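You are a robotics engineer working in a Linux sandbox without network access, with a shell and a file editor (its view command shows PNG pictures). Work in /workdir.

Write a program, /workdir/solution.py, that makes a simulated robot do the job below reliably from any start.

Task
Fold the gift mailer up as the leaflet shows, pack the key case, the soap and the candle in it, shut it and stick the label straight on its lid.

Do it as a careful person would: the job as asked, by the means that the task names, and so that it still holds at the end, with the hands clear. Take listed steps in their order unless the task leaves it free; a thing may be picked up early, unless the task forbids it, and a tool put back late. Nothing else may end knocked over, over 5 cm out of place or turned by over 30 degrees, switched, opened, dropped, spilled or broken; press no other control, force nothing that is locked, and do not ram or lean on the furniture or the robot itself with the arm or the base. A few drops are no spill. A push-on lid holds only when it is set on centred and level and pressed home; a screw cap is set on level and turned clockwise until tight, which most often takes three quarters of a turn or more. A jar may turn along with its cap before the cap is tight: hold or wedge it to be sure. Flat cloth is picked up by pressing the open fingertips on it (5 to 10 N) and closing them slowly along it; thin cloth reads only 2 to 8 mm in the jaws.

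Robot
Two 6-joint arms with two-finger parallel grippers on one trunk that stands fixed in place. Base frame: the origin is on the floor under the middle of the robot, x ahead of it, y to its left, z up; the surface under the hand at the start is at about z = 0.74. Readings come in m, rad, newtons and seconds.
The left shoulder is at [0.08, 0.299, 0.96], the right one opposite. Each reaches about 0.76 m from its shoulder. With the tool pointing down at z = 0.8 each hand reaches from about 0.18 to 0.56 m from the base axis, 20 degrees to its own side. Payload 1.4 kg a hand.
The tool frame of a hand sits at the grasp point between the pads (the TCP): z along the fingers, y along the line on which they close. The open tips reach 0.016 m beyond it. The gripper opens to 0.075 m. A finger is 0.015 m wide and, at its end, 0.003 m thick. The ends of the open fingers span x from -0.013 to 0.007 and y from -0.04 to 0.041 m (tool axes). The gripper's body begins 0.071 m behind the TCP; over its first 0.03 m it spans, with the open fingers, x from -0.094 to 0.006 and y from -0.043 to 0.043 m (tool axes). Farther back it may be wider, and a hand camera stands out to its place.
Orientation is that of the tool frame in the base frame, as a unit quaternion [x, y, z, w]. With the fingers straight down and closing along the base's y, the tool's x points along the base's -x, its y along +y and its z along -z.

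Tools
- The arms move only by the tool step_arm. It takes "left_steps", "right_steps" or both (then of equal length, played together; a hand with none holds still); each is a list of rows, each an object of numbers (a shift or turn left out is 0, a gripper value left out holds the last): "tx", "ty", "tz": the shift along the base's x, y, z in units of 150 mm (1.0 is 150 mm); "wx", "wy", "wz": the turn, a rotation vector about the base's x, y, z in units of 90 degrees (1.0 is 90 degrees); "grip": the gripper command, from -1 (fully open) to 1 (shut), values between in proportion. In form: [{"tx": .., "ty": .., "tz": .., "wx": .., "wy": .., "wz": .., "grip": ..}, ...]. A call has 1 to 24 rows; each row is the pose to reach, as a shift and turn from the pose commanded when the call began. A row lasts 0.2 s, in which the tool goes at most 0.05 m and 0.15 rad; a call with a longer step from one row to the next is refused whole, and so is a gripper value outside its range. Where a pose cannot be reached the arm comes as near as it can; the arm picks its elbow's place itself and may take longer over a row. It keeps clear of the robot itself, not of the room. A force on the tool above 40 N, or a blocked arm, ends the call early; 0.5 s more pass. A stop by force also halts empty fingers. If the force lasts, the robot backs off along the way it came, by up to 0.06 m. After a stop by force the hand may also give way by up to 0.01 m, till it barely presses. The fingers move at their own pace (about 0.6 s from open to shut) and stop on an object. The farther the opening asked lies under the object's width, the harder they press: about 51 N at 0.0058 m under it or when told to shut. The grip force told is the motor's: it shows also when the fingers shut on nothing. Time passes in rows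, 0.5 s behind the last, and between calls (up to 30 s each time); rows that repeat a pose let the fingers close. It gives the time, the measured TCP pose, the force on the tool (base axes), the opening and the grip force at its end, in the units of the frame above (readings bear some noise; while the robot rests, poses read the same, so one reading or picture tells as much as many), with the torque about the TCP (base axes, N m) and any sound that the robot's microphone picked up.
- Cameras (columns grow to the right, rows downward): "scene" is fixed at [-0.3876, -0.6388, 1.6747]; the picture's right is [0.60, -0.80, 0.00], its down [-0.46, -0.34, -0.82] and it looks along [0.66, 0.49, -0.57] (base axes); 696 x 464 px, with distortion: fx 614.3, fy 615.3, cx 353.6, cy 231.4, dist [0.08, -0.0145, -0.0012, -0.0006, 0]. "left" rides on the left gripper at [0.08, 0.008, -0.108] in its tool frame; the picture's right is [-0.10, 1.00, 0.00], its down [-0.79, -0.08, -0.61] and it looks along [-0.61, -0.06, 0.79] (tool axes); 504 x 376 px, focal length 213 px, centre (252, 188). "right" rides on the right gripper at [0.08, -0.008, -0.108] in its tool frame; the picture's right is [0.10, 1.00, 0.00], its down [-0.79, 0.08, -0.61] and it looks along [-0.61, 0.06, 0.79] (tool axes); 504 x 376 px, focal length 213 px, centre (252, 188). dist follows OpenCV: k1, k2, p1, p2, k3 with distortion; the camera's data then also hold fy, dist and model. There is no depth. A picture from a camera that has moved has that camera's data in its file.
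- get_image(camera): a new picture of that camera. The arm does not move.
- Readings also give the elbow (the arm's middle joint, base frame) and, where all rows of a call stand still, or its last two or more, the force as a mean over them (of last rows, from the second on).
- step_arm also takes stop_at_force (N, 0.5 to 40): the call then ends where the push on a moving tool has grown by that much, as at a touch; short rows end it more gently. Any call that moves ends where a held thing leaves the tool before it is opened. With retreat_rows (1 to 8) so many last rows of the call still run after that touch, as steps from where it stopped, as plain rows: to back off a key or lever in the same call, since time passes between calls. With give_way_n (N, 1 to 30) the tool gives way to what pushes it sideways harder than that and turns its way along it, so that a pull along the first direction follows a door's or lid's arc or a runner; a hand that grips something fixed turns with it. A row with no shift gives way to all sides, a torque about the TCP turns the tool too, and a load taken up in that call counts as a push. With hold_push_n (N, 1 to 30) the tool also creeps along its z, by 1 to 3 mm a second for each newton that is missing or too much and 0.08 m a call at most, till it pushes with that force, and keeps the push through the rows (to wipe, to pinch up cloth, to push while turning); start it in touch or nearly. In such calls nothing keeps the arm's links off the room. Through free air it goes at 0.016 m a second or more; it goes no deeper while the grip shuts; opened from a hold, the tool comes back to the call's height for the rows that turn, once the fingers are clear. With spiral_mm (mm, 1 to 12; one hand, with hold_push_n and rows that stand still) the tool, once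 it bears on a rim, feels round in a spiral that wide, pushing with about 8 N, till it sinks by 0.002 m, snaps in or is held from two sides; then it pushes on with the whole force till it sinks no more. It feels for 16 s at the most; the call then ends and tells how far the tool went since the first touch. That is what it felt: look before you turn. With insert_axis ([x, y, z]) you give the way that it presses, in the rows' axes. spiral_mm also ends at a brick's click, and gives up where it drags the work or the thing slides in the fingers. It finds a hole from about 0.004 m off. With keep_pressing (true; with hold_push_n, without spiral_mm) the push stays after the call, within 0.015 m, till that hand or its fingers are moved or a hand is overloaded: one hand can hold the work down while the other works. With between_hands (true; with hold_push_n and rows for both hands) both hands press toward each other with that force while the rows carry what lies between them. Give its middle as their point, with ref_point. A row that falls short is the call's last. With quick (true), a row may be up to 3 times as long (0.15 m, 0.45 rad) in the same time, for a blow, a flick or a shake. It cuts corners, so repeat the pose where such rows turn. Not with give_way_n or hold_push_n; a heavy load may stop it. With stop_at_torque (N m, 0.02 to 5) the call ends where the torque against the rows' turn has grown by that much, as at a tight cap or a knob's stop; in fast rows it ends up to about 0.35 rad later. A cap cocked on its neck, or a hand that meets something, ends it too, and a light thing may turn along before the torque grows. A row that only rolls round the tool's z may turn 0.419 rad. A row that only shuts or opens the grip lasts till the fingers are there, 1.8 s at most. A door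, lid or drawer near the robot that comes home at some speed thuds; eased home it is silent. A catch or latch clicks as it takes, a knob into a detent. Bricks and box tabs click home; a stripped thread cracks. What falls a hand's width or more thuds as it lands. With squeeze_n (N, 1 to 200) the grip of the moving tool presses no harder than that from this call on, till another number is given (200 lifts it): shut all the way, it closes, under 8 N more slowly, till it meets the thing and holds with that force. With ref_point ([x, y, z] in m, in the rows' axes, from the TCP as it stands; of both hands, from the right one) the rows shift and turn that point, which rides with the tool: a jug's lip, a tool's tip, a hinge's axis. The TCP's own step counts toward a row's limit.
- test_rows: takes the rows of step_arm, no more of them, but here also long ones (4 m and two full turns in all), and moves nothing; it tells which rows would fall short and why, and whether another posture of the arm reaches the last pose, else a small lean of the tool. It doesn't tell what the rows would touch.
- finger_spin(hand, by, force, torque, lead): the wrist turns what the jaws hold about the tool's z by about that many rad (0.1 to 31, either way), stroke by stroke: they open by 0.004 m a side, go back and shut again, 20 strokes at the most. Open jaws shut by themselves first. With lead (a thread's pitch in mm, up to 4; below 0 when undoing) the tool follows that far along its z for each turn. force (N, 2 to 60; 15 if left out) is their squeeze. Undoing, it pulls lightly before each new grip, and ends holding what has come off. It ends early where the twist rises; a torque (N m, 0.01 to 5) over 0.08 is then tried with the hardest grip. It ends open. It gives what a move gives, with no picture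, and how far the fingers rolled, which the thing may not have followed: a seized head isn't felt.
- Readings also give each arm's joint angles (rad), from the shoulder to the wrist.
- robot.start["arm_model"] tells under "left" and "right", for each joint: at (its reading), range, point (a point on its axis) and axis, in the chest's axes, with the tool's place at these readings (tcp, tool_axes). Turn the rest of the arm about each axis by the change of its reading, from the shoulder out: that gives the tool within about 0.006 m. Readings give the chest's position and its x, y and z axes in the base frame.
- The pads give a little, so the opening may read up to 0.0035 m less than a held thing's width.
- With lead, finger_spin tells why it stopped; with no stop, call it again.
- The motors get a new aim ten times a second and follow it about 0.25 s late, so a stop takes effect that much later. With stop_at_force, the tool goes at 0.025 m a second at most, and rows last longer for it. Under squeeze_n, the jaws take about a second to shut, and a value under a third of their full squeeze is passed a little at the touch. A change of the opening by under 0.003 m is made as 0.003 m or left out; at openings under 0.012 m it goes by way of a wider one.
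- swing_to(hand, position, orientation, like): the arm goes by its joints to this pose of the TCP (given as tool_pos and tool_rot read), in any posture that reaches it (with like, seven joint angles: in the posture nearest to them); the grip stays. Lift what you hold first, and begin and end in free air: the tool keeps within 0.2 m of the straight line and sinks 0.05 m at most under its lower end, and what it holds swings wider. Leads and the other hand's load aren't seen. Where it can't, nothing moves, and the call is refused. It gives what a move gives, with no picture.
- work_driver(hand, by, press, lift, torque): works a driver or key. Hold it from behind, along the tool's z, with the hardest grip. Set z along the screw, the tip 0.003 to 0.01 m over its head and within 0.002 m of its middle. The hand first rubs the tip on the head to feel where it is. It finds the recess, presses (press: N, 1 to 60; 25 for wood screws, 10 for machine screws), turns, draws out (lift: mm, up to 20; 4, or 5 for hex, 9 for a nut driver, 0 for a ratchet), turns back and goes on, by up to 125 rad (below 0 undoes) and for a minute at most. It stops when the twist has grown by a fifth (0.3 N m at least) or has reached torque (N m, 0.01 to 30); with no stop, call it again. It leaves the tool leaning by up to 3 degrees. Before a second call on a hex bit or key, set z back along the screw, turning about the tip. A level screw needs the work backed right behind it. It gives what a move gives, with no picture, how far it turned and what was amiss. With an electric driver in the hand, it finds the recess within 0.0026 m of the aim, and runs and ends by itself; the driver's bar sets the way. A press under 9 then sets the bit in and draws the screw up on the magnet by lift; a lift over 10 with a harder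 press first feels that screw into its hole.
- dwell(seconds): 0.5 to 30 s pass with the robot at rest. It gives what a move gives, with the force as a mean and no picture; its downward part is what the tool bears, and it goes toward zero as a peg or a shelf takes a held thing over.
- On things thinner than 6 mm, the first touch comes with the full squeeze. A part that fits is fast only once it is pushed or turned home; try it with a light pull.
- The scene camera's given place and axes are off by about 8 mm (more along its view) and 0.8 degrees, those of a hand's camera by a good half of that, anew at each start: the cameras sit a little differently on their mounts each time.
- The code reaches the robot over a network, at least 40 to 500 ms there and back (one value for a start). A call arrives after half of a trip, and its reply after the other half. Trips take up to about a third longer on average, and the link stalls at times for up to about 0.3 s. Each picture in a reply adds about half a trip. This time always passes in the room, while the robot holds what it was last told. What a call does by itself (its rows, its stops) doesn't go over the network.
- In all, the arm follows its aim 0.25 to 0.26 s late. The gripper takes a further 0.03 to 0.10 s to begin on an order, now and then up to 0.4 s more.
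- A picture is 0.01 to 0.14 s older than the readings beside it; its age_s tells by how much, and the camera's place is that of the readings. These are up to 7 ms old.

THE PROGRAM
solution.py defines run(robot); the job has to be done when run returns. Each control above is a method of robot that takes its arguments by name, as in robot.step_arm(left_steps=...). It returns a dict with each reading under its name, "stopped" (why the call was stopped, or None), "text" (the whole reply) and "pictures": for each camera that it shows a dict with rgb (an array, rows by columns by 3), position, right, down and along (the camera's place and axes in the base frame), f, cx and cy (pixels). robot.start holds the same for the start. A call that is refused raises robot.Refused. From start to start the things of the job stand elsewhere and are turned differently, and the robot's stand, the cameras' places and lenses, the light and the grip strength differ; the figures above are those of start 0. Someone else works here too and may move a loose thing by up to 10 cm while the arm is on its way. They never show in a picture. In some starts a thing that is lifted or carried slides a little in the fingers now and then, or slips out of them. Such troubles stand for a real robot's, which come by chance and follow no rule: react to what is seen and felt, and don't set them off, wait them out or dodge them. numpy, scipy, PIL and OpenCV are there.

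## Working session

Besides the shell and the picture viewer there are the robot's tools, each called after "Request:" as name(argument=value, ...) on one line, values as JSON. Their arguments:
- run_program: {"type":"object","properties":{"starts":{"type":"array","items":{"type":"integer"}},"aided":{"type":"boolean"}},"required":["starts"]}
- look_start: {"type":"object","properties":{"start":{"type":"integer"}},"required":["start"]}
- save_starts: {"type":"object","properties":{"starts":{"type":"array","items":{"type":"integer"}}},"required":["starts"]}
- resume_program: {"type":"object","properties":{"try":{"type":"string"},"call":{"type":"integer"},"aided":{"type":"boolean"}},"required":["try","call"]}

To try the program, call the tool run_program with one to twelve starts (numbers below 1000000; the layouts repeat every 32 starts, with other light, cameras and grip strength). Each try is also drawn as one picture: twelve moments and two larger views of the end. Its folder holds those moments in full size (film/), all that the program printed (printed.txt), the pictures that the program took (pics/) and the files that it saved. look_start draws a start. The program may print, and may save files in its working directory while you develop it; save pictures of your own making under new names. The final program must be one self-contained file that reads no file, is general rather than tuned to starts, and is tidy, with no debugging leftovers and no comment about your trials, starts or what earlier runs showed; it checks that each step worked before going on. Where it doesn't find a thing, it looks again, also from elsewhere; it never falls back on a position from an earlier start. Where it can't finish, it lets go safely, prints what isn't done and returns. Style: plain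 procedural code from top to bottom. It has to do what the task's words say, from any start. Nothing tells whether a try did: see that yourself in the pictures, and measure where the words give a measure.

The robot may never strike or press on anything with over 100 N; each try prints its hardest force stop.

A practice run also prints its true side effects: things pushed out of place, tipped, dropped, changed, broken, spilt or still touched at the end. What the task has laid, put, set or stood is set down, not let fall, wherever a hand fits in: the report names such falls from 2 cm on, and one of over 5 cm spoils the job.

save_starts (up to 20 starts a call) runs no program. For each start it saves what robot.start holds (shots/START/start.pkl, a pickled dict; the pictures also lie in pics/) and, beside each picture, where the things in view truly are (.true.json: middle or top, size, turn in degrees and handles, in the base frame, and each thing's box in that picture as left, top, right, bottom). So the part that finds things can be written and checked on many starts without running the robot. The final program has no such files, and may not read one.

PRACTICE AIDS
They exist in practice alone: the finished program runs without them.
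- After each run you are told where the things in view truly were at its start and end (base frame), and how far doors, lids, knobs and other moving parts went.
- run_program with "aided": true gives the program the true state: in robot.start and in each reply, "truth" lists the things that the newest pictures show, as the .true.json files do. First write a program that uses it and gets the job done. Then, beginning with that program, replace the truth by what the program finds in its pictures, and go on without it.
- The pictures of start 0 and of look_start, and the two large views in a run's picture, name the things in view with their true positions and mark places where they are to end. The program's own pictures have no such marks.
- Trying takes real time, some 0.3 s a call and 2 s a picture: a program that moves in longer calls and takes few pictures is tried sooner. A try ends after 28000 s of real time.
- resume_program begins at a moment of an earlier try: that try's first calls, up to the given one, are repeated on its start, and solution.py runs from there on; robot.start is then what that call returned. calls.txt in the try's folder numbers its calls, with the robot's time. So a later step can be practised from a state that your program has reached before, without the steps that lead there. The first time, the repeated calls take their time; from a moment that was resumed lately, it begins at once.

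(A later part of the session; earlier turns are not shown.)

Request:
resume_program(try="041_start9", call=75, aided=true)

```text
start 9: the program crashed; ended at 225 s after 42 calls; force stops 0; side effects: gift box front is still touched; gift box left inner is still touched; picture: runs/043_start9/film.png
truly, at the start (base frame, m): gift mailer middle [0.353, 0.012, 0.741], turned -91.0 degrees; key case middle [0.653, 0.314, 0.748], turned 112.0 degrees; gift mailer inside top [0.357, 0.012, 0.743], turned -91.0 degrees; soap middle [0.425, 0.365, 0.748], turned 13.0 degrees; candle middle [0.485, 0.252, 0.749], turned -59.0 degrees; label middle [0.29, -0.354, 0.815], turned -105.0 degrees; label feeder middle [0.327, -0.364, 0.777], turned -105.0 degrees; gift mailer left inner wall middle [0.359, 0.21, 0.741], turned to -0.0 degrees (shut 90.0, open 0.0); gift mailer left wall top middle [0.358, 0.173, 0.741], turned to -0.0 degrees (shut 90.0, open 0.0); gift mailer left outer wall middle [0.357, 0.135, 0.741], turned to -0.0 degrees (shut 90.0, open 0.0); gift mailer left front ear middle [0.272, 0.122, 0.741], turned to -0.0 degrees (shut 90.0, open 0.0); gift mailer left back ear middle [0.441, 0.118, 0.741], turned to 0.0 degrees (shut 90.0, open 0.0); gift mailer front wall middle [0.268, 0.014, 0.741], turned to 0.0 degrees (shut 90.0, open 0.0); gift mailer left lid wing middle [0.526, 0.11, 0.741], turned to 0.0 degrees (shut 90.0, open 0.0); gift mailer back wall middle [0.44, 0.01, 0.741], turned to -0.0 degrees (shut 90.0, open 0.0); gift mailer right inner wall middle [0.348, -0.186, 0.741], turned to -0.0 degrees (shut 90.0, open 0.0)
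truly, at the end (base frame, m): gift mailer middle [0.402, -0.009, 0.744], turned -97.0 degrees; key case middle [0.653, 0.314, 0.748], turned 112.0 degrees; gift mailer inside top [0.406, -0.01, 0.745], turned -97.0 degrees; soap middle [0.425, 0.365, 0.748], turned 13.0 degrees; candle middle [0.485, 0.252, 0.749], turned -59.0 degrees; label middle [0.29, -0.354, 0.815], turned -105.0 degrees; gift mailer left inner wall middle [0.413, 0.078, 0.818], turned to 67.5 degrees (shut 90.0, open 0.0); gift mailer left wall top middle [0.417, 0.112, 0.809], turned to 42.0 degrees (shut 90.0, open 0.0); gift mailer right front ear middle [0.335, -0.111, 0.775], turned to 1.2 degrees (shut 90.0, open 0.0); gift mailer left front ear middle [0.38, 0.078, 0.781], turned to 89.3 degrees (shut 90.0, open 0.0); gift mailer front wall middle [0.347, -0.004, 0.778], turned to 83.4 degrees (shut 90.0, open 0.0); gift mailer left outer wall middle [0.415, 0.095, 0.775], turned to 58.7 degrees (shut 90.0, open 0.0); gift mailer left back ear middle [0.447, 0.071, 0.781], turned to 88.6 degrees (shut 90.0, open 0.0); gift mailer left lid wing middle [0.481, 0.082, 0.862], turned to 1.4 degrees (shut 90.0, open 0.0); gift mailer right outer wall middle [0.388, -0.132, 0.742], turned to 1.2 degrees (shut 90.0, open 0.0); gift mailer lid middle [0.47, -0.02, 0.861], turned to 4.2 degrees (shut 90.0, open 0.0)
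truly, parts that move: gift mailer left inner wall turns from 90 (shut) to 0 (open) degrees: -0 at the start, -1.2 to 110.7 on the way, 67.5 at the end; gift mailer left wall top turns from 90 (shut) to 0 (open) degrees: -0 at the start, -1.2 to 75.7 on the way, 42 at the end; gift mailer left outer wall turns from 90 (shut) to 0 (open) degrees: -0 at the start, -0 to 92.2 on the way, 58.7 at the end; gift mailer left front ear turns from 90 (shut) to 0 (open) degrees: -0 at the start, -0 to 172 on the way, 89.3 at the end; gift mailer left back ear turns from 90 (shut) to 0 (open) degrees: 0 at the start, -9.8 to 164.9 on the way, 88.6 at the end; gift mailer front wall turns from 90 (shut) to 0 (open) degrees: 0 at the start, 0 to 87.4 on the way, 83.4 at the end; gift mailer left lid wing turns from 90 (shut) to 0 (open) degrees: 0 at the start, 0 to 1.6 on the way, 1.4 at the end; gift mailer back wall turns from 90 (shut) to 0 (open) degrees: -0 at the start, -0 to 89.3 on the way, 80.3 at the end
<172 87 74> (-50 -44 37|0 -4 -2) <98 87 74?> 
<165 87 57> (-50 57 33|1 3 1) <93 87 57?> 
ears [-1 -4 0|-0 0 0] lfe=98/92 fr=87 ba=89 rbe=-10 li=5
MARK ears 92
<29 10 9 79> <68 6 6 79?> <92 42 11 79> <91 76 32 79> <91 74 83 79> STOP 106 stopped in row 7 (left hand): the held thing left the tool; 
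<90 69 108 80> 11.6
<90 68 109 80> (-84 23 24|-0 1 3) 
<90 68 109 80> (-84 24 21|2 3 8) 
<90 69 108 80> (-84 25 20|6 8 21) 
<90 69 111 80> (-84 26 20|4 6 19) 8.6
<59 42 68 80?> Traceback (most recent call last):
  File "<frozen runpy>", line 203, in _run_module_as_main
  File "<frozen runpy>", line 88, in _run_code
  File "solution.py", line 1032, in run
    fold_ears(LEFT, True); mark("ears"); roll_side(LEFT, True); mark("rolled")
                                         ~~~~~~~~~^^^^^^^^^^^^
  File "solution.py", line 939, in roll_side
    raise Trouble("no click")
<run_path>.Trouble: no click
```

```bash
cd /workdir && ls && wc -l src/*.py tools/* && cat src/a.py
```

```text
__pycache__
pics
runs
shots
solution.py
src
start0
tmp
tools
   221 src/a.py
   280 src/b.py
    27 src/box.py
   169 src/c.py
   172 src/calib.py
   167 src/d.py
    60 src/dev.py
   130 src/e.py
    68 src/kin.py
   122 src/mot.py
   102 src/mot0.py
     7 src/p.py
    32 src/p1.py
    20 src/p2.py
    15 src/p3.py
     1 src/saved.py
    86 src/vis0.py
     3 tools/b.sh
   100 tools/body.py
    22 tools/calib1.py
    35 tools/calib2.py
    37 tools/calib3.py
     3 tools/ck.py
    32 tools/common.py
    44 tools/dry.py
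    18 tools/layouts.py
     3 tools/m.sh
    16 tools/mont.py
     8 tools/opt.py
    18 tools/pics.py
    17 tools/stiff.py
    12 tools/tr.py
    26 tools/tv.py
  2073 total
"""Folds a gift mailer, packs three gifts in it, shuts it and labels it, with two arms.

Poses are 4x4 matrices in metres.  Places on the mailer are told in millimetres in its own frame:
x to its right, y toward the lid, z up.  The side s is +1 for the right and -1 for the left.
"""
import re

import cv2
import numpy as np
from scipy import ndimage
from scipy.spatial.transform import Rotation

# ---------------------------------------------------------------- geometry

EX, EY, EZ = np.eye(3)
TABLE = 0.74


def unit(v):
    v = np.asarray(v, float)
    return v / np.linalg.norm(v)


def sincos(deg):
    return np.sin(np.radians(deg)), np.cos(np.radians(deg))


def rot(axis, deg):
    return cv2.Rodrigues(unit(axis) * np.radians(deg))[0]


def pose(p, R=np.eye(3)):
    T = np.eye(4)
    T[:3, :3], T[:3, 3] = R, p
    return T


def inv(T):
    return pose(-T[:3, :3].T @ T[:3, 3], T[:3, :3].T)


def apply(T, points):
    return np.asarray(points, float) @ T[:3, :3].T + T[:3, 3]


def frame(z, x):
    z = unit(z)
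    x = unit(x - z * (x @ z))
    return np.column_stack([x, np.cross(z, x), z])


def twist(v):
    return pose(v[:3], cv2.Rodrigues(np.asarray(v[3:], float))[0])


def untwist(T):
    return np.r_[T[:3, 3], Rotation.from_matrix(T[:3, :3]).as_rotvec()]


def offset(x, y, z):
    return pose(np.array([x, y, z]) / 1000)


def about(point, axis, deg):
    """A turn about an axis through a point (mm)."""
    R, p = rot(axis, deg), np.array(point) / 1000
    return pose(p - R @ p, R)


def on_table(x, y, yaw):
    return pose([x, y, TABLE], rot(EZ, yaw))


def yaw_of(T):
    return np.degrees(np.arctan2(T[1, 0], T[0, 0]))


def wrap(deg, period=360):
    return (deg + period / 2) % period - period / 2


def between(A, B, t):
    turn = Rotation.from_matrix(B[:3, :3] @ A[:3, :3].T).as_rotvec()
    return pose(A[:3, 3] + t * (B[:3, 3] - A[:3, 3]), cv2.Rodrigues(turn * t)[0] @ A[:3, :3])


def distance(A, B):
    d = untwist(inv(A) @ B)
    return np.linalg.norm(d[:3]), np.linalg.norm(d[3:])


# ---------------------------------------------------------------- the arms

LEFT, RIGHT = -1, 1
NAME = {LEFT: "left", RIGHT: "right"}
Q_LOW = np.array([-2.583, -1.536, 0.035, -1.536, 0.035, -2.059])
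Q_HIGH = np.array([3.019, 2.059, 3.054, 1.536, 3.107, 2.059])
Q_REF = np.array([0, 0, np.pi / 2, 0, np.pi / 2, 0])
TIP = np.array([0.001, 0, 0.016])
WRIST = np.array([-0.044, 0, -0.1663])


def foot(s):
    return np.array([0.06, -0.3 * s, 0.96])


def forward(s, q):
    """The tool's pose at these joint angles, and a point on each joint's axis with its direction."""
    points = foot(s) + [(0, 0, 0), (0.02, 0, 0), (0.02, 0, 0.264), (0.265, 0, 0.324), (0.339, 0, 0.324), (0.339, 0, 0.324)]
    axes = np.array([s * EZ, EY, EY, EY, -s * EZ, s * EX])
    T = np.eye(4)
    for i in range(6):
        points[i], axes[i] = apply(T, points[i]), T[:3, :3] @ axes[i]
        R = cv2.Rodrigues(axes[i] * (q[i] - Q_REF[i]))[0]
        T = pose(points[i] - R @ points[i], R) @ T
    return T @ pose(foot(s) + [0.5053, 0, 0.28], frame(EX, -EZ)), points, axes


def inverse(s, T):
    """The joint angles for a tool pose, or None if it is too far."""
    x, z, w = T[:3, 0], T[:3, 2], apply(T, WRIST) - foot(s)
    yaw = np.arctan2(w[1], w[0])
    out = np.array([np.cos(yaw), np.sin(yaw), 0])
    bend = np.arcsin(np.clip(z @ np.cross(EZ, out), -1, 1))
    pitch = np.pi / 2 - np.arctan2(z @ out, -z[2])
    r, h = np.hypot(w[0], w[1]) - 0.02 - 0.074 * np.cos(pitch), w[2] + 0.074 * np.sin(pitch)
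    upper, fore, d = 0.264, np.hypot(0.245, 0.06), np.hypot(r, h)
    c = (upper ** 2 + d ** 2 - fore ** 2) / (2 * upper * d)
    if abs(c) > 1:
        return None
    shoulder = np.arctan2(r, h) - np.arccos(c)
    slope = np.arctan2(upper * np.cos(shoulder) - h, r - upper * np.sin(shoulder)) + np.arctan2(0.06, 0.245)
    x0 = -np.sin(pitch) * out - np.cos(pitch) * EZ
    roll = np.arctan2(np.cross(x0, x) @ z, x0 @ x)
    return np.array([s * yaw, shoulder, slope - shoulder + np.pi / 2, pitch - slope, np.pi / 2 - s * bend, s * roll])


def slack(s, T):
    """About how far (rad) the arm is from its limits and from the robot's platform in this pose."""
    q = inverse(s, T)
    if q is None:
        return -1.0
    return min((q - Q_LOW).min(), (Q_HIGH - q).min(), q[2] - 0.35, 8 * (apply(T, WRIST)[0] - 0.205))


def weight_torques(s, q):
    T, P, A = forward(s, q)
    at = np.array([(P[1] + P[2]) / 2, (P[2] + P[3]) / 2, 0.3 * P[3] + 0.7 * P[4], *apply(T, [(-0.044, 0, -0.15), (-0.04, 0, -0.085)])])
    weights = 9.81 * np.array([1.47, 0.98, 0.47, 0.4, 0.7])
    levers = np.array([0 * EZ] + [weights[i - 1:] @ (at[i - 1:] - P[i]) for i in range(1, 6)])
    return levers[:, 0] * A[:, 1] - levers[:, 1] * A[:, 0]


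# ---------------------------------------------------------------- the mailer's shape

CARD = 0.0026
# Each panel of the flat blank: its parent, the crease's distance from the middle, its outline.
PANELS = {
    "base": (None, None, [(88.2, -51.5), (88.2, 51.5), (-88.2, 51.5), (-88.2, -51.5)]),
    "front": ("base", (0, -51.5), [(85, -120.4), (85, -51.5), (-85, -51.5), (-85, -120.4)]),
    "back": ("base", (0, 51.5), [(85, 51.5), (85, 120.4), (-85, 120.4), (-85, 51.5)]),
    "lid": ("back", (0, 120.4), [(77.5, 120.4), (77.5, 220), (-77.5, 220), (-77.5, 120.4)]),
    "tuck": ("lid", (0, 220), [(72.2, 220), (72.2, 263.4), (67.6, 275.7), (55.3, 283.2),
                               (-55.3, 283.2), (-67.6, 275.7), (-72.2, 263.4), (-72.2, 220)]),
}
for side, word in NAME.items():
    for part, parent, crease, outline in (
            (" front ear", "front", 85, [(85, -118.6), (107.6, -116.9), (132.2, -102.5), (132.2, -58), (130, -53), (85, -53)]),
            (" back ear", "back", 85, [(85, 53), (130, 53), (132.2, 58), (132.2, 102.5), (107.6, 116.9), (85, 118.6)]),
            (" outer", "base", 88.2, [(88.2, -52.3), (157.3, -52.3), (157.3, 52.3), (88.2, 52.3)]),
            (" top", word + " outer", 157.3, [(157.3, -48.8), (164.1, -48.8), (164.1, 48.8), (157.3, 48.8)]),
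            (" inner", word + " top", 164.1, [(164.1, -48.6), (231.5, -45.7), (231.5, 45.7), (164.1, 48.6)]),
            (" wing", "lid", 77.5, [(77.5, 123.2), (91.6, 126.6), (106.2, 133.8), (122.3, 147.7), (136.8, 166.5),
                                    (136.8, 192.7), (77.5, 213.8)])):
        PANELS[word + part] = (parent, (crease * side, 0), [(x * side, y) for x, y in outline[::side]])
CREASES = list(PANELS)[1:]
OUTLINES = [np.array(outline) / 1000 for _, _, outline in PANELS.values()]


def bend(name, deg):
    """The turn of a panel about its own crease."""
    x, y = PANELS[name][1]
    return about((x, y, 1.4), (y, -x, 0), deg)


def panel_poses(bends):
    """Where the flat coordinates of each panel lie in the mailer's frame when the creases have these angles."""
    out = {"base": np.eye(4)}
    for name in CREASES:
        out[name] = out[PANELS[name][0]] @ bend(name, bends.get(name, 0))
    return out


def hangs_from(name, crease):
    return name == crease or (name != "base" and hangs_from(PANELS[name][0], crease))


def inside(outline, xy):
    edge, to = np.roll(outline, -1, 0) - outline, xy[:, None] - outline
    return (edge[:, 0] * to[..., 1] - edge[:, 1] * to[..., 0] > -2e-5).all(1)


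def rim_samples():
    """Rows of x, y, tangent, panel number and whether the edge is a cut one, every 4 mm round each panel."""
    rows = []
    for k, (name, outline) in enumerate(zip(PANELS, OUTLINES)):
        kin = [o for other, o in zip(PANELS, OUTLINES) if name == PANELS[other][0] or other == PANELS[name][0]]
        for a, b in zip(outline, np.roll(outline, -1, 0)):
            n, t = int(np.linalg.norm(b - a) / 0.004) - 1, unit(b - a)
            for p in a + np.outer((np.arange(n) + 1) / (n + 1), b - a):
                notch = (name == "front" and np.hypot(p[0], p[1] + 0.12) < 0.014) or (abs(p[0]) > 0.231 and abs(p[1]) < 0.011)
                if not notch:
                    beyond = p + 0.002 * np.array([[t[1], -t[0]]])
                    rows.append([*p, *t, k, not any(inside(o, beyond)[0] for o in kin)])
    return np.array(rows)


RIM = rim_samples()
RIM_PANEL = RIM[:, 4].astype(int)
RIM_MOVES = np.array([[hangs_from(name, crease) for crease in CREASES] for name in PANELS])[RIM_PANEL]
```

```bash
cd /workdir && cat src/c.py src/dev.py
```

```text
# ---------------------------------------------------------------- moving and looking

class Trouble(Exception):
    """A step did not work."""


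state = {"robot": None, "now": None, "aim": {}, "jaws": {LEFT: 75, RIGHT: 75}, "heard": ""}


def begin(robot):
    state["robot"], state["now"] = robot, robot.start
    for s, word in NAME.items():
        state["aim"][s] = reading(s)
        belief["mount"][s] = inv(reading(s)) @ given_camera(robot.start["pictures"][word])


def reading(s):
    now = state["now"]
    return pose(now[NAME[s] + "_tool_pos"], Rotation.from_quat(now[NAME[s] + "_tool_rot"]).as_matrix())


def where(s):
    return true_tool(s, inverse(s, reading(s)))


def aimed(s):
    return true_tool(s, inverse(s, state["aim"][s]))


def opening(s):
    return 1000 * state["now"][NAME[s] + "_opening"]


def force(s):
    return np.array(state["now"][NAME[s] + "_wrist_force"])


def tip(T):
    return apply(T, TIP)


def raised(T, mm):
    return offset(0, 0, mm) @ T


def backed(T, mm):
    return T @ offset(0, 0, -mm)


def hand(s, at, cam, lean=0, tilt=0, point=(1, 0, 16)):
    """The pose that puts a point of the hand at a place (both mm), told for the right hand and mirrored for the left.

    The camera's side faces the azimuth cam; the hand leans toward that side, then tilts toward its -y finger.
    """
    R = frame(-EZ, rot(EZ, cam) @ EX) @ rot(EX, tilt) @ rot(EY, -lean)
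    return np.diag([s, 1, 1, 1]) @ pose((np.array(at) - R @ point) / 1000, R) @ np.diag([1, s, 1, 1])


def command_for(s, T):
    q = motor_angles(s, T)
    if q is None or (q < Q_LOW - 0.15).any() or (q > Q_HIGH + 0.15).any():
        raise Trouble(f"the {NAME[s]} hand cannot reach {np.round(tip(T), 2)}")
    return forward(s, np.clip(q, Q_LOW, Q_HIGH))[0]


def row(s, command, jaws):
    now = state["aim"][s]
    shift = (command[:3, 3] - now[:3, 3]) / 0.15
    turn = Rotation.from_matrix(command[:3, :3] @ now[:3, :3].T).as_rotvec() / (np.pi / 2)
    values = [*shift, *turn, np.clip(1 - jaws / 37.5, -1, 1)]
    return dict(zip(("tx", "ty", "tz", "wx", "wy", "wz", "grip"), map(float, values)))


def play(paths, **options):
    """Run equally long lists of (command, opening), one for each hand that moves."""
    while next(iter(paths.values())):
        rows = {NAME[s] + "_steps": [row(s, *step) for step in path[:24]] for s, path in paths.items()}
        reply = state["now"] = state["robot"].step_arm(**rows, **options)
        state["heard"] += str(reply.get("heard", ""))
        stop = reply["stopped"] and re.search(r"row (\d+)", reply["text"])
        done = min(int(stop.group(1)) if stop else 24, len(next(iter(rows.values()))))
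        for s, path in paths.items():
            state["aim"][s], state["jaws"][s] = path[done - 1]
            if reply["stopped"]:
                state["aim"][s] = reading(s)
        if reply["stopped"] and "left the tool" not in reply["stopped"]:
            raise Trouble(reply["stopped"])
        paths = {s: path[done:] for s, path in paths.items()}
        if reply["stopped"]:
            again = {s: (path[0][0] if path else state["aim"][s], state["jaws"][s]) for s, path in paths.items()}
            paths = {s: [(between(state["aim"][s], again[s][0], t), again[s][1]) for t in (0.3, 0.6)] + path for s, path in paths.items()}


def move(ways, step=30, turn=7, **options):
    """Move the hands in step through waypoints, each a pose or (pose, opening), in rows of so many mm and degrees."""
    at = {s: (aimed(s), state["jaws"][s]) for s in ways}
    paths = {s: [] for s in ways}
    for k in range(max(map(len, ways.values()))):
        to = {s: way[min(k, len(way) - 1)] for s, way in ways.items()}
        to = {s: w if isinstance(w, tuple) else (w, at[s][1]) for s, w in to.items()}
        far, wide = np.max([distance(at[s][0], to[s][0]) for s in ways], 0)
        n = max(1, int(np.ceil(max(1000 * far / step, np.degrees(wide) / turn))))
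        for s in ways:
            paths[s] += [(command_for(s, between(at[s][0], to[s][0], t)), at[s][1] + t * (to[s][1] - at[s][1]))
                         for t in np.arange(1, n + 1) / n]
        at = to
    play(paths, **options)


def go(s, *way, **options):
    move({s: way}, **options)


def travel(s, *way, jaws=None):
    """Go through free air by the joints, which never asks for a posture that the arm cannot take."""
    q, path = inverse(s, state["aim"][s]), []
    for T in way:
        goal = inverse(s, command_for(s, T))
        fine = [forward(s, q + t * (goal - q))[0] for t in np.linspace(0, 1, 9)]
        far, wide = 8 * np.max([distance(A, B) for A, B in zip(fine, fine[1:])], 0)
        n = max(1, int(np.ceil(max(far / 0.04, wide / 0.135))))
        path += [(forward(s, q + t * (goal - q))[0], state["jaws"][s] if jaws is None else jaws) for t in np.arange(1, n + 1) / n]
        q = goal
    play({s: path})


def set_jaws(s, mm, **options):
    play({s: [(state["aim"][s], mm)]}, **options)


def wait(seconds):
    state["now"] = state["robot"].dwell(seconds=seconds)


def resync(s, T):
    """Go to T by an absolute command, after a call in which the robot has shifted the command by itself."""
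    C = command_for(s, T)
    state["now"] = state["robot"].swing_to(hand=NAME[s], position=C[:3, 3].tolist(),
                                           orientation=Rotation.from_matrix(C[:3, :3]).as_quat().tolist())
    state["aim"][s] = C


def settle(s, T, times=2):
    """Correct the command until the fingertips stand where T has them, in spite of the joints' friction."""
    for _ in range(times):
        miss = tip(T) - tip(where(s))
        if np.linalg.norm(miss) > 0.001:
            go(s, pose(0.9 * miss) @ aimed(s))


def feel_down(s, depth, push=4):
    """Lower the hand in small steps until something bears it."""
    for _ in range(int(depth / 3) + 1):
        go(s, raised(aimed(s), -3))
        if tip(where(s))[2] - tip(aimed(s))[2] > 0.002 and force(s)[2] > push:
            return True
    return False


def picture(source):
    name = NAME.get(source, source)
    return prepare(source, state["robot"].get_image(camera=name)["pictures"][name], state["now"])


def look(*sources):
    """Update the belief about the mailer from these cameras; True if any of them saw it as expected."""
    return max(fit_box(picture(source)) for source in sources) > 0


# ---- development only
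import pickle, copy, base64, zlib, time as _time
LOG = []; DEV = {"tf": {}, "D": np.eye(4), "n0": 0}
np.set_printoptions(precision=1, suppress=True, linewidth=200)
TN = {"base": "", "front": " front wall", "back": " back wall", "lid": " lid", "tuck": " tuck flap"}
TC = {"base": (0, 0), "front": (0, -86), "back": (0, 86), "lid": (0, 170.3), "tuck": (0, 251)}
for _n, _s in (("left", -1), ("right", 1)):
    for _a, _b, _c in (("back ear", "back ear", (107.6, 84.6)), ("front ear", "front ear", (107.6, -84.6)), ("inner", "inner wall", (197.85, 0)), ("wing", "lid wing", (102.2, 170)), ("outer", "outer wall", (122.9, 0)), ("top", "wall top", (160.9, 0))):
        TN[_n + " " + _a] = f" {_n} {_b}"; TC[_n + " " + _a] = (_c[0] * _s, _c[1])
def snap(): return copy.deepcopy(({k: v for k, v in state.items() if k not in ("robot", "now")}, belief, DEV))
class Spy:
    def __init__(self, robot): self.r = robot; self.start = robot.start; self.Refused = robot.Refused
    def __getattr__(self, name):
        def call(**k):
            r = getattr(self.r, name)(**k); LOG.append([name, dict(r), k.get("camera"), None])
            if r.get("stopped"): print("STOP", calls(), r["stopped"][:60])
            if "heard" in r["text"]: print("HEARD", calls(), r.get("heard"))
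            if r.get("truth"): DEV["truth"] = r["truth"]; true_state()
            return r
        return call
def calls(): return DEV["n0"] + len(LOG)
_fit_box = fit_box
def fit_box(pic, start=None):
    before = snap(); share = _fit_box(pic, start)
    if LOG: LOG[-1][3] = (pic.get("fit"), share, before, pic.get("q"))
    if not share: print("NOFIT", calls())
    return share
MARKS = {}
def mark(name):
    wait(0.5); MARKS[name] = (calls(), snap()); print("MARK", name, calls())
def save(): pickle.dump((LOG, MARKS, DEV["n0"]), open("log.pkl", "wb"))
def restore(robot):
    n, (st, b, d) = pickle.loads(zlib.decompress(base64.b64decode(SAVED)))
    state.update(st, robot=Spy(robot), now=robot.start); belief.update(b); DEV.update(d, n0=n)
def true_state():
    t = {k["name"]: k for k in DEV.get("truth", [])}; F = DEV["tf"]; seen = []
    for n in TN:
        k = t.get("gift mailer" + TN[n])
        if k and "now" in k: F[n] = k["now"]
        if k and (n == "base" or PANELS[n][0] in seen): seen.append(n)
    DEV["fresh"] = [n for n in TN if "gift mailer" + TN[n] in t]
    if len(seen) < 3: return None, F
    P = panel_poses(F)
    A = np.array([apply(P[n], [TC[n][0] / 1000, TC[n][1] / 1000, 0.0013]) for n in seen]); B = np.array([t["gift mailer" + TN[n]]["centre"] for n in seen])
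    R = Rotation.align_vectors(B - B.mean(0), A - A.mean(0))[0].as_matrix()
    return DEV["D"] @ pose(B.mean(0) - R @ A.mean(0), R), F
def ab(n): return "".join(w[0] for w in n.split()) if " " in n else n[:2]
def tell(tag="", est=True):
    B, F = true_state(); b = bends()
    d = "?" if B is None else "%.0f %.0f %.0f|%.0f %.0f %.0f" % (*(untwist(inv(box()) @ B) * np.repeat([1000, 57.3], 3)),)
    print(tag, "[%s]" % d, " ".join("%s=%.0f%s" % (ab(n), v, "/%.0f" % b[n] if est and abs(b[n] - v) > 3 else "") for n, v in F.items() if n in DEV["fresh"] and (abs(v) > 2.5 or abs(b[n]) > 4)))
def ang(*names):
    true_state(); print("<" + " ".join("%.0f" % DEV["tf"].get(n, 0) + "?" * (n not in DEV["fresh"]) for n in names) + ">", end=" ")
def brief(s, point=(1, 0, 16)):
    p = apply(inv(box()) @ where(s), np.array(point) * [1, s, 1] / 1000) * 1000
    print("(%.0f %.0f %.0f|%.0f %.0f %.0f)" % (*p, *(box()[:3, :3] @ force(s))), end=" ")
def align():
    DEV["D"] = np.eye(4); B = true_state()[0]
    if B is not None: DEV["D"] = on_table(box()[0, 3], box()[1, 3], yaw_of(box())) @ inv(on_table(B[0, 3], B[1, 3], yaw_of(B)))
```

```bash
cd /workdir && cat src/d.py src/e.py src/p.py
```

```text
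# ---------------------------------------------------------------- finding the blank

def pointing(at, toward, lean, heading):
    """A hand with its tips at a place in the room, pointing down but for a lean toward an azimuth."""
    sn, cs = sincos(toward)
    R = rot([sn, -cs, 0], lean) @ rot(EZ, heading) @ frame(-EZ, -EX)
    return pose(np.array(at) - R @ TIP, R)


def parked(s):
    return pointing([0.22, -0.45 * s, 0.98], 0, 0, -20 * s)


def expect_flat(spread=0.3):
    for name in CREASES:
        expect_bend(name, 0, spread)


def fit_blank(pic):
    start, share = match_blank([pic], box()[:2, 3], 0.06, yaw_of(box()) + np.arange(-10, 11, 2))
    return share > 0.1 and fit_box(pic, start) > 0


def survey():
    """Find the blank, and learn the errors of both arms by looking at it from several sides."""
    pics = {s: [prepare(s, state["now"]["pictures"][word], state["now"])] for s, word in NAME.items()}
    move({s: [parked(s)] for s in NAME})
    views = [picture("scene")]
    B, share = match_blank(views, (0.42, 0.03), 0.25, np.arange(0, 360, 4))
    expect_box(B, 20, 2.5)
    expect_flat()
    for s in NAME:
        x, y = min(B[0, 3], 0.42), B[1, 3]
        for dx, dy, z, toward, lean, heading in ((0, 0.06, 0.89, 30, 15, 30), (-0.02, 0.05, 0.82, 90, 35, -20), (0, 0.03, 0.83, 40, 25, 100)):
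            go(s, pointing((x + dx, y - s * dy, z), s * toward, lean, s * heading))
            pics[s].append(picture(s))
        go(s, parked(s))
        fit_mount(s, pics[s])
        views += pics[s][1:]
    fits = [fit_blank(pic) for pic in views]
    print(fits); align(); tell("survey")  #D


# ---------------------------------------------------------------- folding

def away(s):
    return box() @ hand(s, (230, -20, 200), -90, 10, -10)


def holding(s, name):
    """The hand's pose in the flat coordinates of the panel that it holds."""
    return inv(panel(name)) @ where(s)


def expect_held(s, name, grip, mm, deg, lying=False, **angles):
    for crease, (angle, spread) in angles.items():
        expect_bend(crease.replace("_", " "), angle, spread)
    expect_box(where(s) @ inv(grip) @ inv(panel_poses(bends())[name]), mm, deg, lying)


def card_in(s):
    return 1.2 < opening(s) < 4.5


def take_flap(s):
    """Pin the blank, flick the end of a side flap up with a fingertip, get under it and grip it."""
    B = box()

    def pin(z):
        return B @ hand(-s, (0, 18, z), -60, 20, -15)

    def edge(x, z, tilt=22, lean=0):
        return box() @ hand(s, (x, 22, z), -90, lean, -tilt, (1, -12, 16))
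    move({-s: [(pin(40), 0)], s: [(edge(240, 60), 24)]})
    look(-s)
    go(-s, pin(-1), step=10)
    look(s)
    go(s, edge(237, 12), edge(237, 0), step=10)
    go(s, edge(221, 0), step=1, hold_push_n=1)
    go(s, edge(221, 7), edge(239, 7), edge(237, 0), step=3)
    go(s, edge(222, 0), step=1, hold_push_n=1)
    go(s, edge(221, 20), edge(216, 32, 45, 10), edge(203, 38, 56, 20), step=4)
    resync(s, edge(203, 38, 56, 20))
    go(s, (box() @ hand(s, (200.5, 22, 38.8), -90, 20, -56), 0))
    set_jaws(s, 0)
    print("flap", opening(s))  #D
    go(-s, pin(30), B @ hand(-s, (120, -60, 130), -60, 20, -15))


WALL_GRIP = hand(RIGHT, (50, -99.5, 1.4), 0, 42, 90)


def hand_over():
    flap_grip = hand(LEFT, (208, 22, 1.4), -90, 20, -90)
    B = on_table(0.37, 0.04, -75) @ about((55, 283, 0), -EX, 45) @ about((55, 0, 0), EY, 10)
    go(LEFT, B @ flap_grip, step=20)
    expect_flat(2)
    expect_held(LEFT, "left inner", flap_grip, 8, 4, left_outer=(0, 5), left_top=(0, 4), left_inner=(0, 4))
    travel(RIGHT, backed(B @ WALL_GRIP @ offset(0, 15, 0), 55), jaws=75)
    look("scene", RIGHT)
    tell("lifted")  #D
    G = panel("front") @ WALL_GRIP
    go(RIGHT, backed(G, 45), G)
    settle(RIGHT, G)
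    set_jaws(RIGHT, 0)
    print("wall", opening(RIGHT))  #D
    A = aimed(LEFT)
    set_jaws(LEFT, 30)
    go(LEFT, backed(A, 50))
    expect_flat(2)
    expect_held(RIGHT, "front", WALL_GRIP, 4, 3, left_outer=(0, 5), left_top=(0, 4), left_inner=(0, 4))
    look("scene", LEFT)
    tell("handed")  #D


def crease_back_wall():
    """With the front wall in one hand and a wing of the lid in the other, shut the blank like a book."""
    grip, wing_grip = holding(RIGHT, "front"), hand(LEFT, (85, 182, 1.3), -90, -22, -90)
    B = raised(on_table(0.44, 0.02, -51), 220) @ about((0, 0, 0), EY, 21) @ about((0, 0, 0), -EX, 31)
    travel(LEFT, parked(LEFT), jaws=60)
    go(RIGHT, B @ grip)
    expect_held(RIGHT, "front", grip, 3, 1.5, front=(0, 3), back=(0, 2), lid=(0, 2))
    travel(LEFT, backed(B @ wing_grip, 100), backed(B @ wing_grip, 70))
    look("scene")
    tell("book")  #D
    G = panel("left wing") @ wing_grip
    go(LEFT, backed(G, 65), G)
    settle(LEFT, G)
    set_jaws(LEFT, 0)
    print("wing", opening(LEFT))  #D
    mark("wing")  #D
    grip, G = holding(RIGHT, "front"), holding(LEFT, "back")

    def shut(deg, beyond=0):
        return where(RIGHT) @ inv(grip) @ bend("back", deg) @ offset(0, 0, beyond) @ G
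    go(LEFT, *[shut(deg, 10) for deg in range(22, 160, 22)], step=12)
    for _ in range(3):
        go(LEFT, pose(tip(shut(163, 10)) - tip(where(LEFT))) @ aimed(LEFT))
        ang("front", "back", "lid", "left wing"); print(1000 * (tip(shut(163, 10)) - tip(where(LEFT))))  #D
    picture("scene")  #D
    wait(14)
    go(LEFT, *map(shut, (140, 120, 100)), step=12)
    ang("front", "back", "lid", "left wing")  #D
    set_jaws(LEFT, 50)
    go(LEFT, backed(shut(100), 75))
    expect_held(RIGHT, "front", grip, 3, 2, front=(0, 5), back=(82, 8), lid=(8, 4), left_wing=(3, 3),
                left_back_ear=(-15, 8), right_back_ear=(-12, 8))
    look("scene", RIGHT)
    tell("creased")  #D
    travel(LEFT, parked(LEFT))


def lay_down(B):
    """Set the blank down by its front wall, which bends that wall upright."""
    grip = state["grip"] = holding(RIGHT, "front")

    def at(pitch, front, z=0):
        return raised(B, z) @ about((0, 51.5, 0), -EX, pitch) @ bend("front", front) @ grip
    go(RIGHT, at(50, 0, 60))
    go(RIGHT, at(50, 0, 5), at(35, 25), at(20, 55), at(0, 90, 9), step=12, turn=5)
    feel_down(RIGHT, 18)
    expect_held(RIGHT, "front", grip, 6, 3, True, front=(87, 3), back=(bends()["back"], 4))
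    travel(LEFT, away(LEFT))
    look("scene", LEFT)
    tell("laid")  #D



def shifted(T, x, y, z):
    """A pose moved by so many mm along the mailer's axes."""
    return pose(box()[:3, :3] @ (x, y, z) / 1000) @ T


def front_grip(s):
    return hand(s, (50, -51.5, 49), 0, 42, 0)


def expect_standing(s, mm=4, deg=2):
    """The mailer lies on the table, with its front wall in this hand."""
    expect_box(where(s) @ inv(state["grip"]) @ inv(bend("front", bends()["front"])), mm, deg)


def inspect(s, *others):
    travel(s, away(s))
    return look("scene", s, *others)


def nudge_back_wall(s):
    """Push the standing lid forward from behind, so that the back wall comes to rest as upright as its crease lets it."""
    def at(x, y, z):
        return box() @ hand(s, (x, y, z), -160, -33, -20)
    go(s, at(175, 60, 110), at(175, 116, 125), at(108, 116, 125), at(108, 75, 125))
    go(s, at(108, 45, 125), at(108, 68, 125), step=8)
    go(s, at(175, 65, 150))
    expect_bend("back", 86, 4)


def fold_ears(s, loose):
    """Push both ears of a side round until they lie on their walls, from where they spring back to a right angle."""
    B = box()

    def push(e, deg, r=35, up=0):
        sn, cs = sincos(deg)
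        x, y, edge = 85 + r * cs + 3 * sn, e * (51.5 - r * sn + 3 * cs), (4, 0, 15)
        if e < 0:
            return B @ hand(s, (x, y, 37 + up), -160, *(np.interp(deg, (80, 150), v) for v in ((-36, -41), (-26, 7))), edge)
        # The back wall gives way: start low on its ear, and follow the wall as it leans back.
        at = x, y, np.interp(deg, (20, 80), (15, 35)) + up
        first, last = hand(s, at, -90, -4, -50, edge), hand(s, at, -160, -22, np.interp(deg, (100, 170), (-48, -53)), edge)
        wall = about((0, 51.5, 0), -EX, np.interp(deg, (60, 170), (2, 22 if loose else 7)))
        return B @ wall @ between(first, last, np.clip((deg - 20) / 80, 0, 1))
    for e, name in ((-1, NAME[s] + " front ear"), (1, NAME[s] + " back ear")):
        travel(s, push(e, 5, 85, 45 if e < 0 else 25), jaws=0)
        go(s, push(e, -20, 72, 5), push(e, -32, 48), *[push(e, deg) for deg in range(-20, 181, 20)], step=10)
        ang(name, "front", "back"); brief(s, (4, 0, 15))  #D
        wait(2)
        go(s, *[push(e, deg) for deg in (150, 120, 100)], shifted(push(e, 100), 70 * s, 0, 15), step=15)
        ang(name, "front", "back"); print()  #D
        expect_bend(name, 92, 8)
    if loose:
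        nudge_back_wall(s)
    expect_standing(-s)
    inspect(s)
    tell("ears")  #D


def roll_side(s, loose):
    """Raise a side flap, roll it over the ears between the open fingers, pinch it and press its tab home."""
    B, H, word = box(), aimed(-s), NAME[s]

    def jaws(x, z, tilt, lean, gap, y=-2):
        return B @ hand(s, (x, y, z), -90, lean, -tilt, (1, -gap / 2, 16)), gap

    def sw(): ang(word + " outer", word + " top", word + " inner", "back")  #D
    def lifted(z, front):
        return B @ offset(0, 0.45 * z, z) @ bend("front", front) @ state["grip"]
    rest = 50 if loose else 86
    move({s: [jaws(275, 170, 30, 15, 0), jaws(265, 85, 45, 15, 0, 35)], -s: [lifted(25, (rest + 80) / 2), lifted(110, rest)]})
    go(s, jaws(203, 82, 48, 15, 0, 35), step=20)
    picture("scene")  #D
    move({s: [jaws(200, 45, 50, 22, 0, 5), jaws(184, 72, 50, 30, 0)], -s: [lifted(25, (rest + 80) / 2), H]}, step=10, turn=3)
    settle(-s, raised(H, -2))
    sw(); picture(-s)  #D
    go(s, jaws(150, 92, 50, 30, 0), jaws(160, 60, 50, 32, 55), step=12)
    sw()  #D
    go(s, jaws(140, 50, 50, 35, 60), jaws(91, 50, 50, 35, 60), step=8)
    sw(); picture(-s)  #D
    go(s, jaws(91, 48, 35, 40, 60), jaws(91, 48, 5, 40, 60), step=10, turn=4)
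    sw()  #D
    state["heard"] = ""
    go(s, jaws(90, 42, 0, 42, 45, 5), jaws(90, 32, 0, 44, 40, 15), jaws(90, 28, 0, 45, 32, 22), step=5)
    sw(); picture(-s)  #D
    go(s, *[jaws(90, 27, 0, 45, gap, 22) for gap in (28, 24, 20, 16, 13)], step=2)
    sw(); print(opening(s)); picture(-s)  #D
    for z in (21, 17, 13, 9, 5):
        go(s, jaws(91, z, 0, 45, 13, 22), step=2)
        sw(); brief(s); print()  #D
        if "click" in state["heard"] or force(s)[2] > 14:
            break
    picture(-s)  #D
    go(s, jaws(85, z, 0, 45, 0, 22), step=2)
    set_jaws(s, 0)
    sw(); brief(s); print(opening(s)); picture(-s)  #D
    go(s, jaws(99, 30, 0, 45, 28, 22))
    go(s, jaws(99, 90, 0, 45, 28, 0))
    sw()  #D
    if "click" not in state["heard"]:
        raise Trouble("no click")
    for part in ("outer", "top", "inner"):
        expect_bend(f"{word} {part}", 90, 4)
    expect_standing(-s)
    inspect(s)
    tell("rolled")  #D


def change_hands(s, B):
    """Take the front wall over with this hand, and move the mailer to B."""
    G = panel("front") @ inv(bend("front", 90)) @ front_grip(s)
    travel(s, backed(G, 110), jaws=30)
    go(s, backed(G, 40), G)
    settle(s, G)
    set_jaws(s, 0)
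    print("front", opening(s))  #D
    state["grip"] = holding(s, "front")
    set_jaws(-s, 30)
    go(-s, backed(aimed(-s), 70))
    travel(-s, parked(-s))
    slide(s, B)


def slide(s, B):
    H = B @ inv(box()) @ aimed(s)
    go(s, raised(aimed(s), 3), raised(H, 3), H, step=15, turn=4)
    expect_standing(s)
    inspect(-s)
    tell("slid")  #D
def run(robot):
  try:
    restore(robot)
    fold_ears(LEFT, True); mark("ears"); roll_side(LEFT, True); mark("rolled")
    change_hands(LEFT, on_table(0.375, 0.04, -87)); mark("changed")
    fold_ears(RIGHT, False); mark("ears2"); roll_side(RIGHT, False); mark("rolled2")
  finally: save()
```

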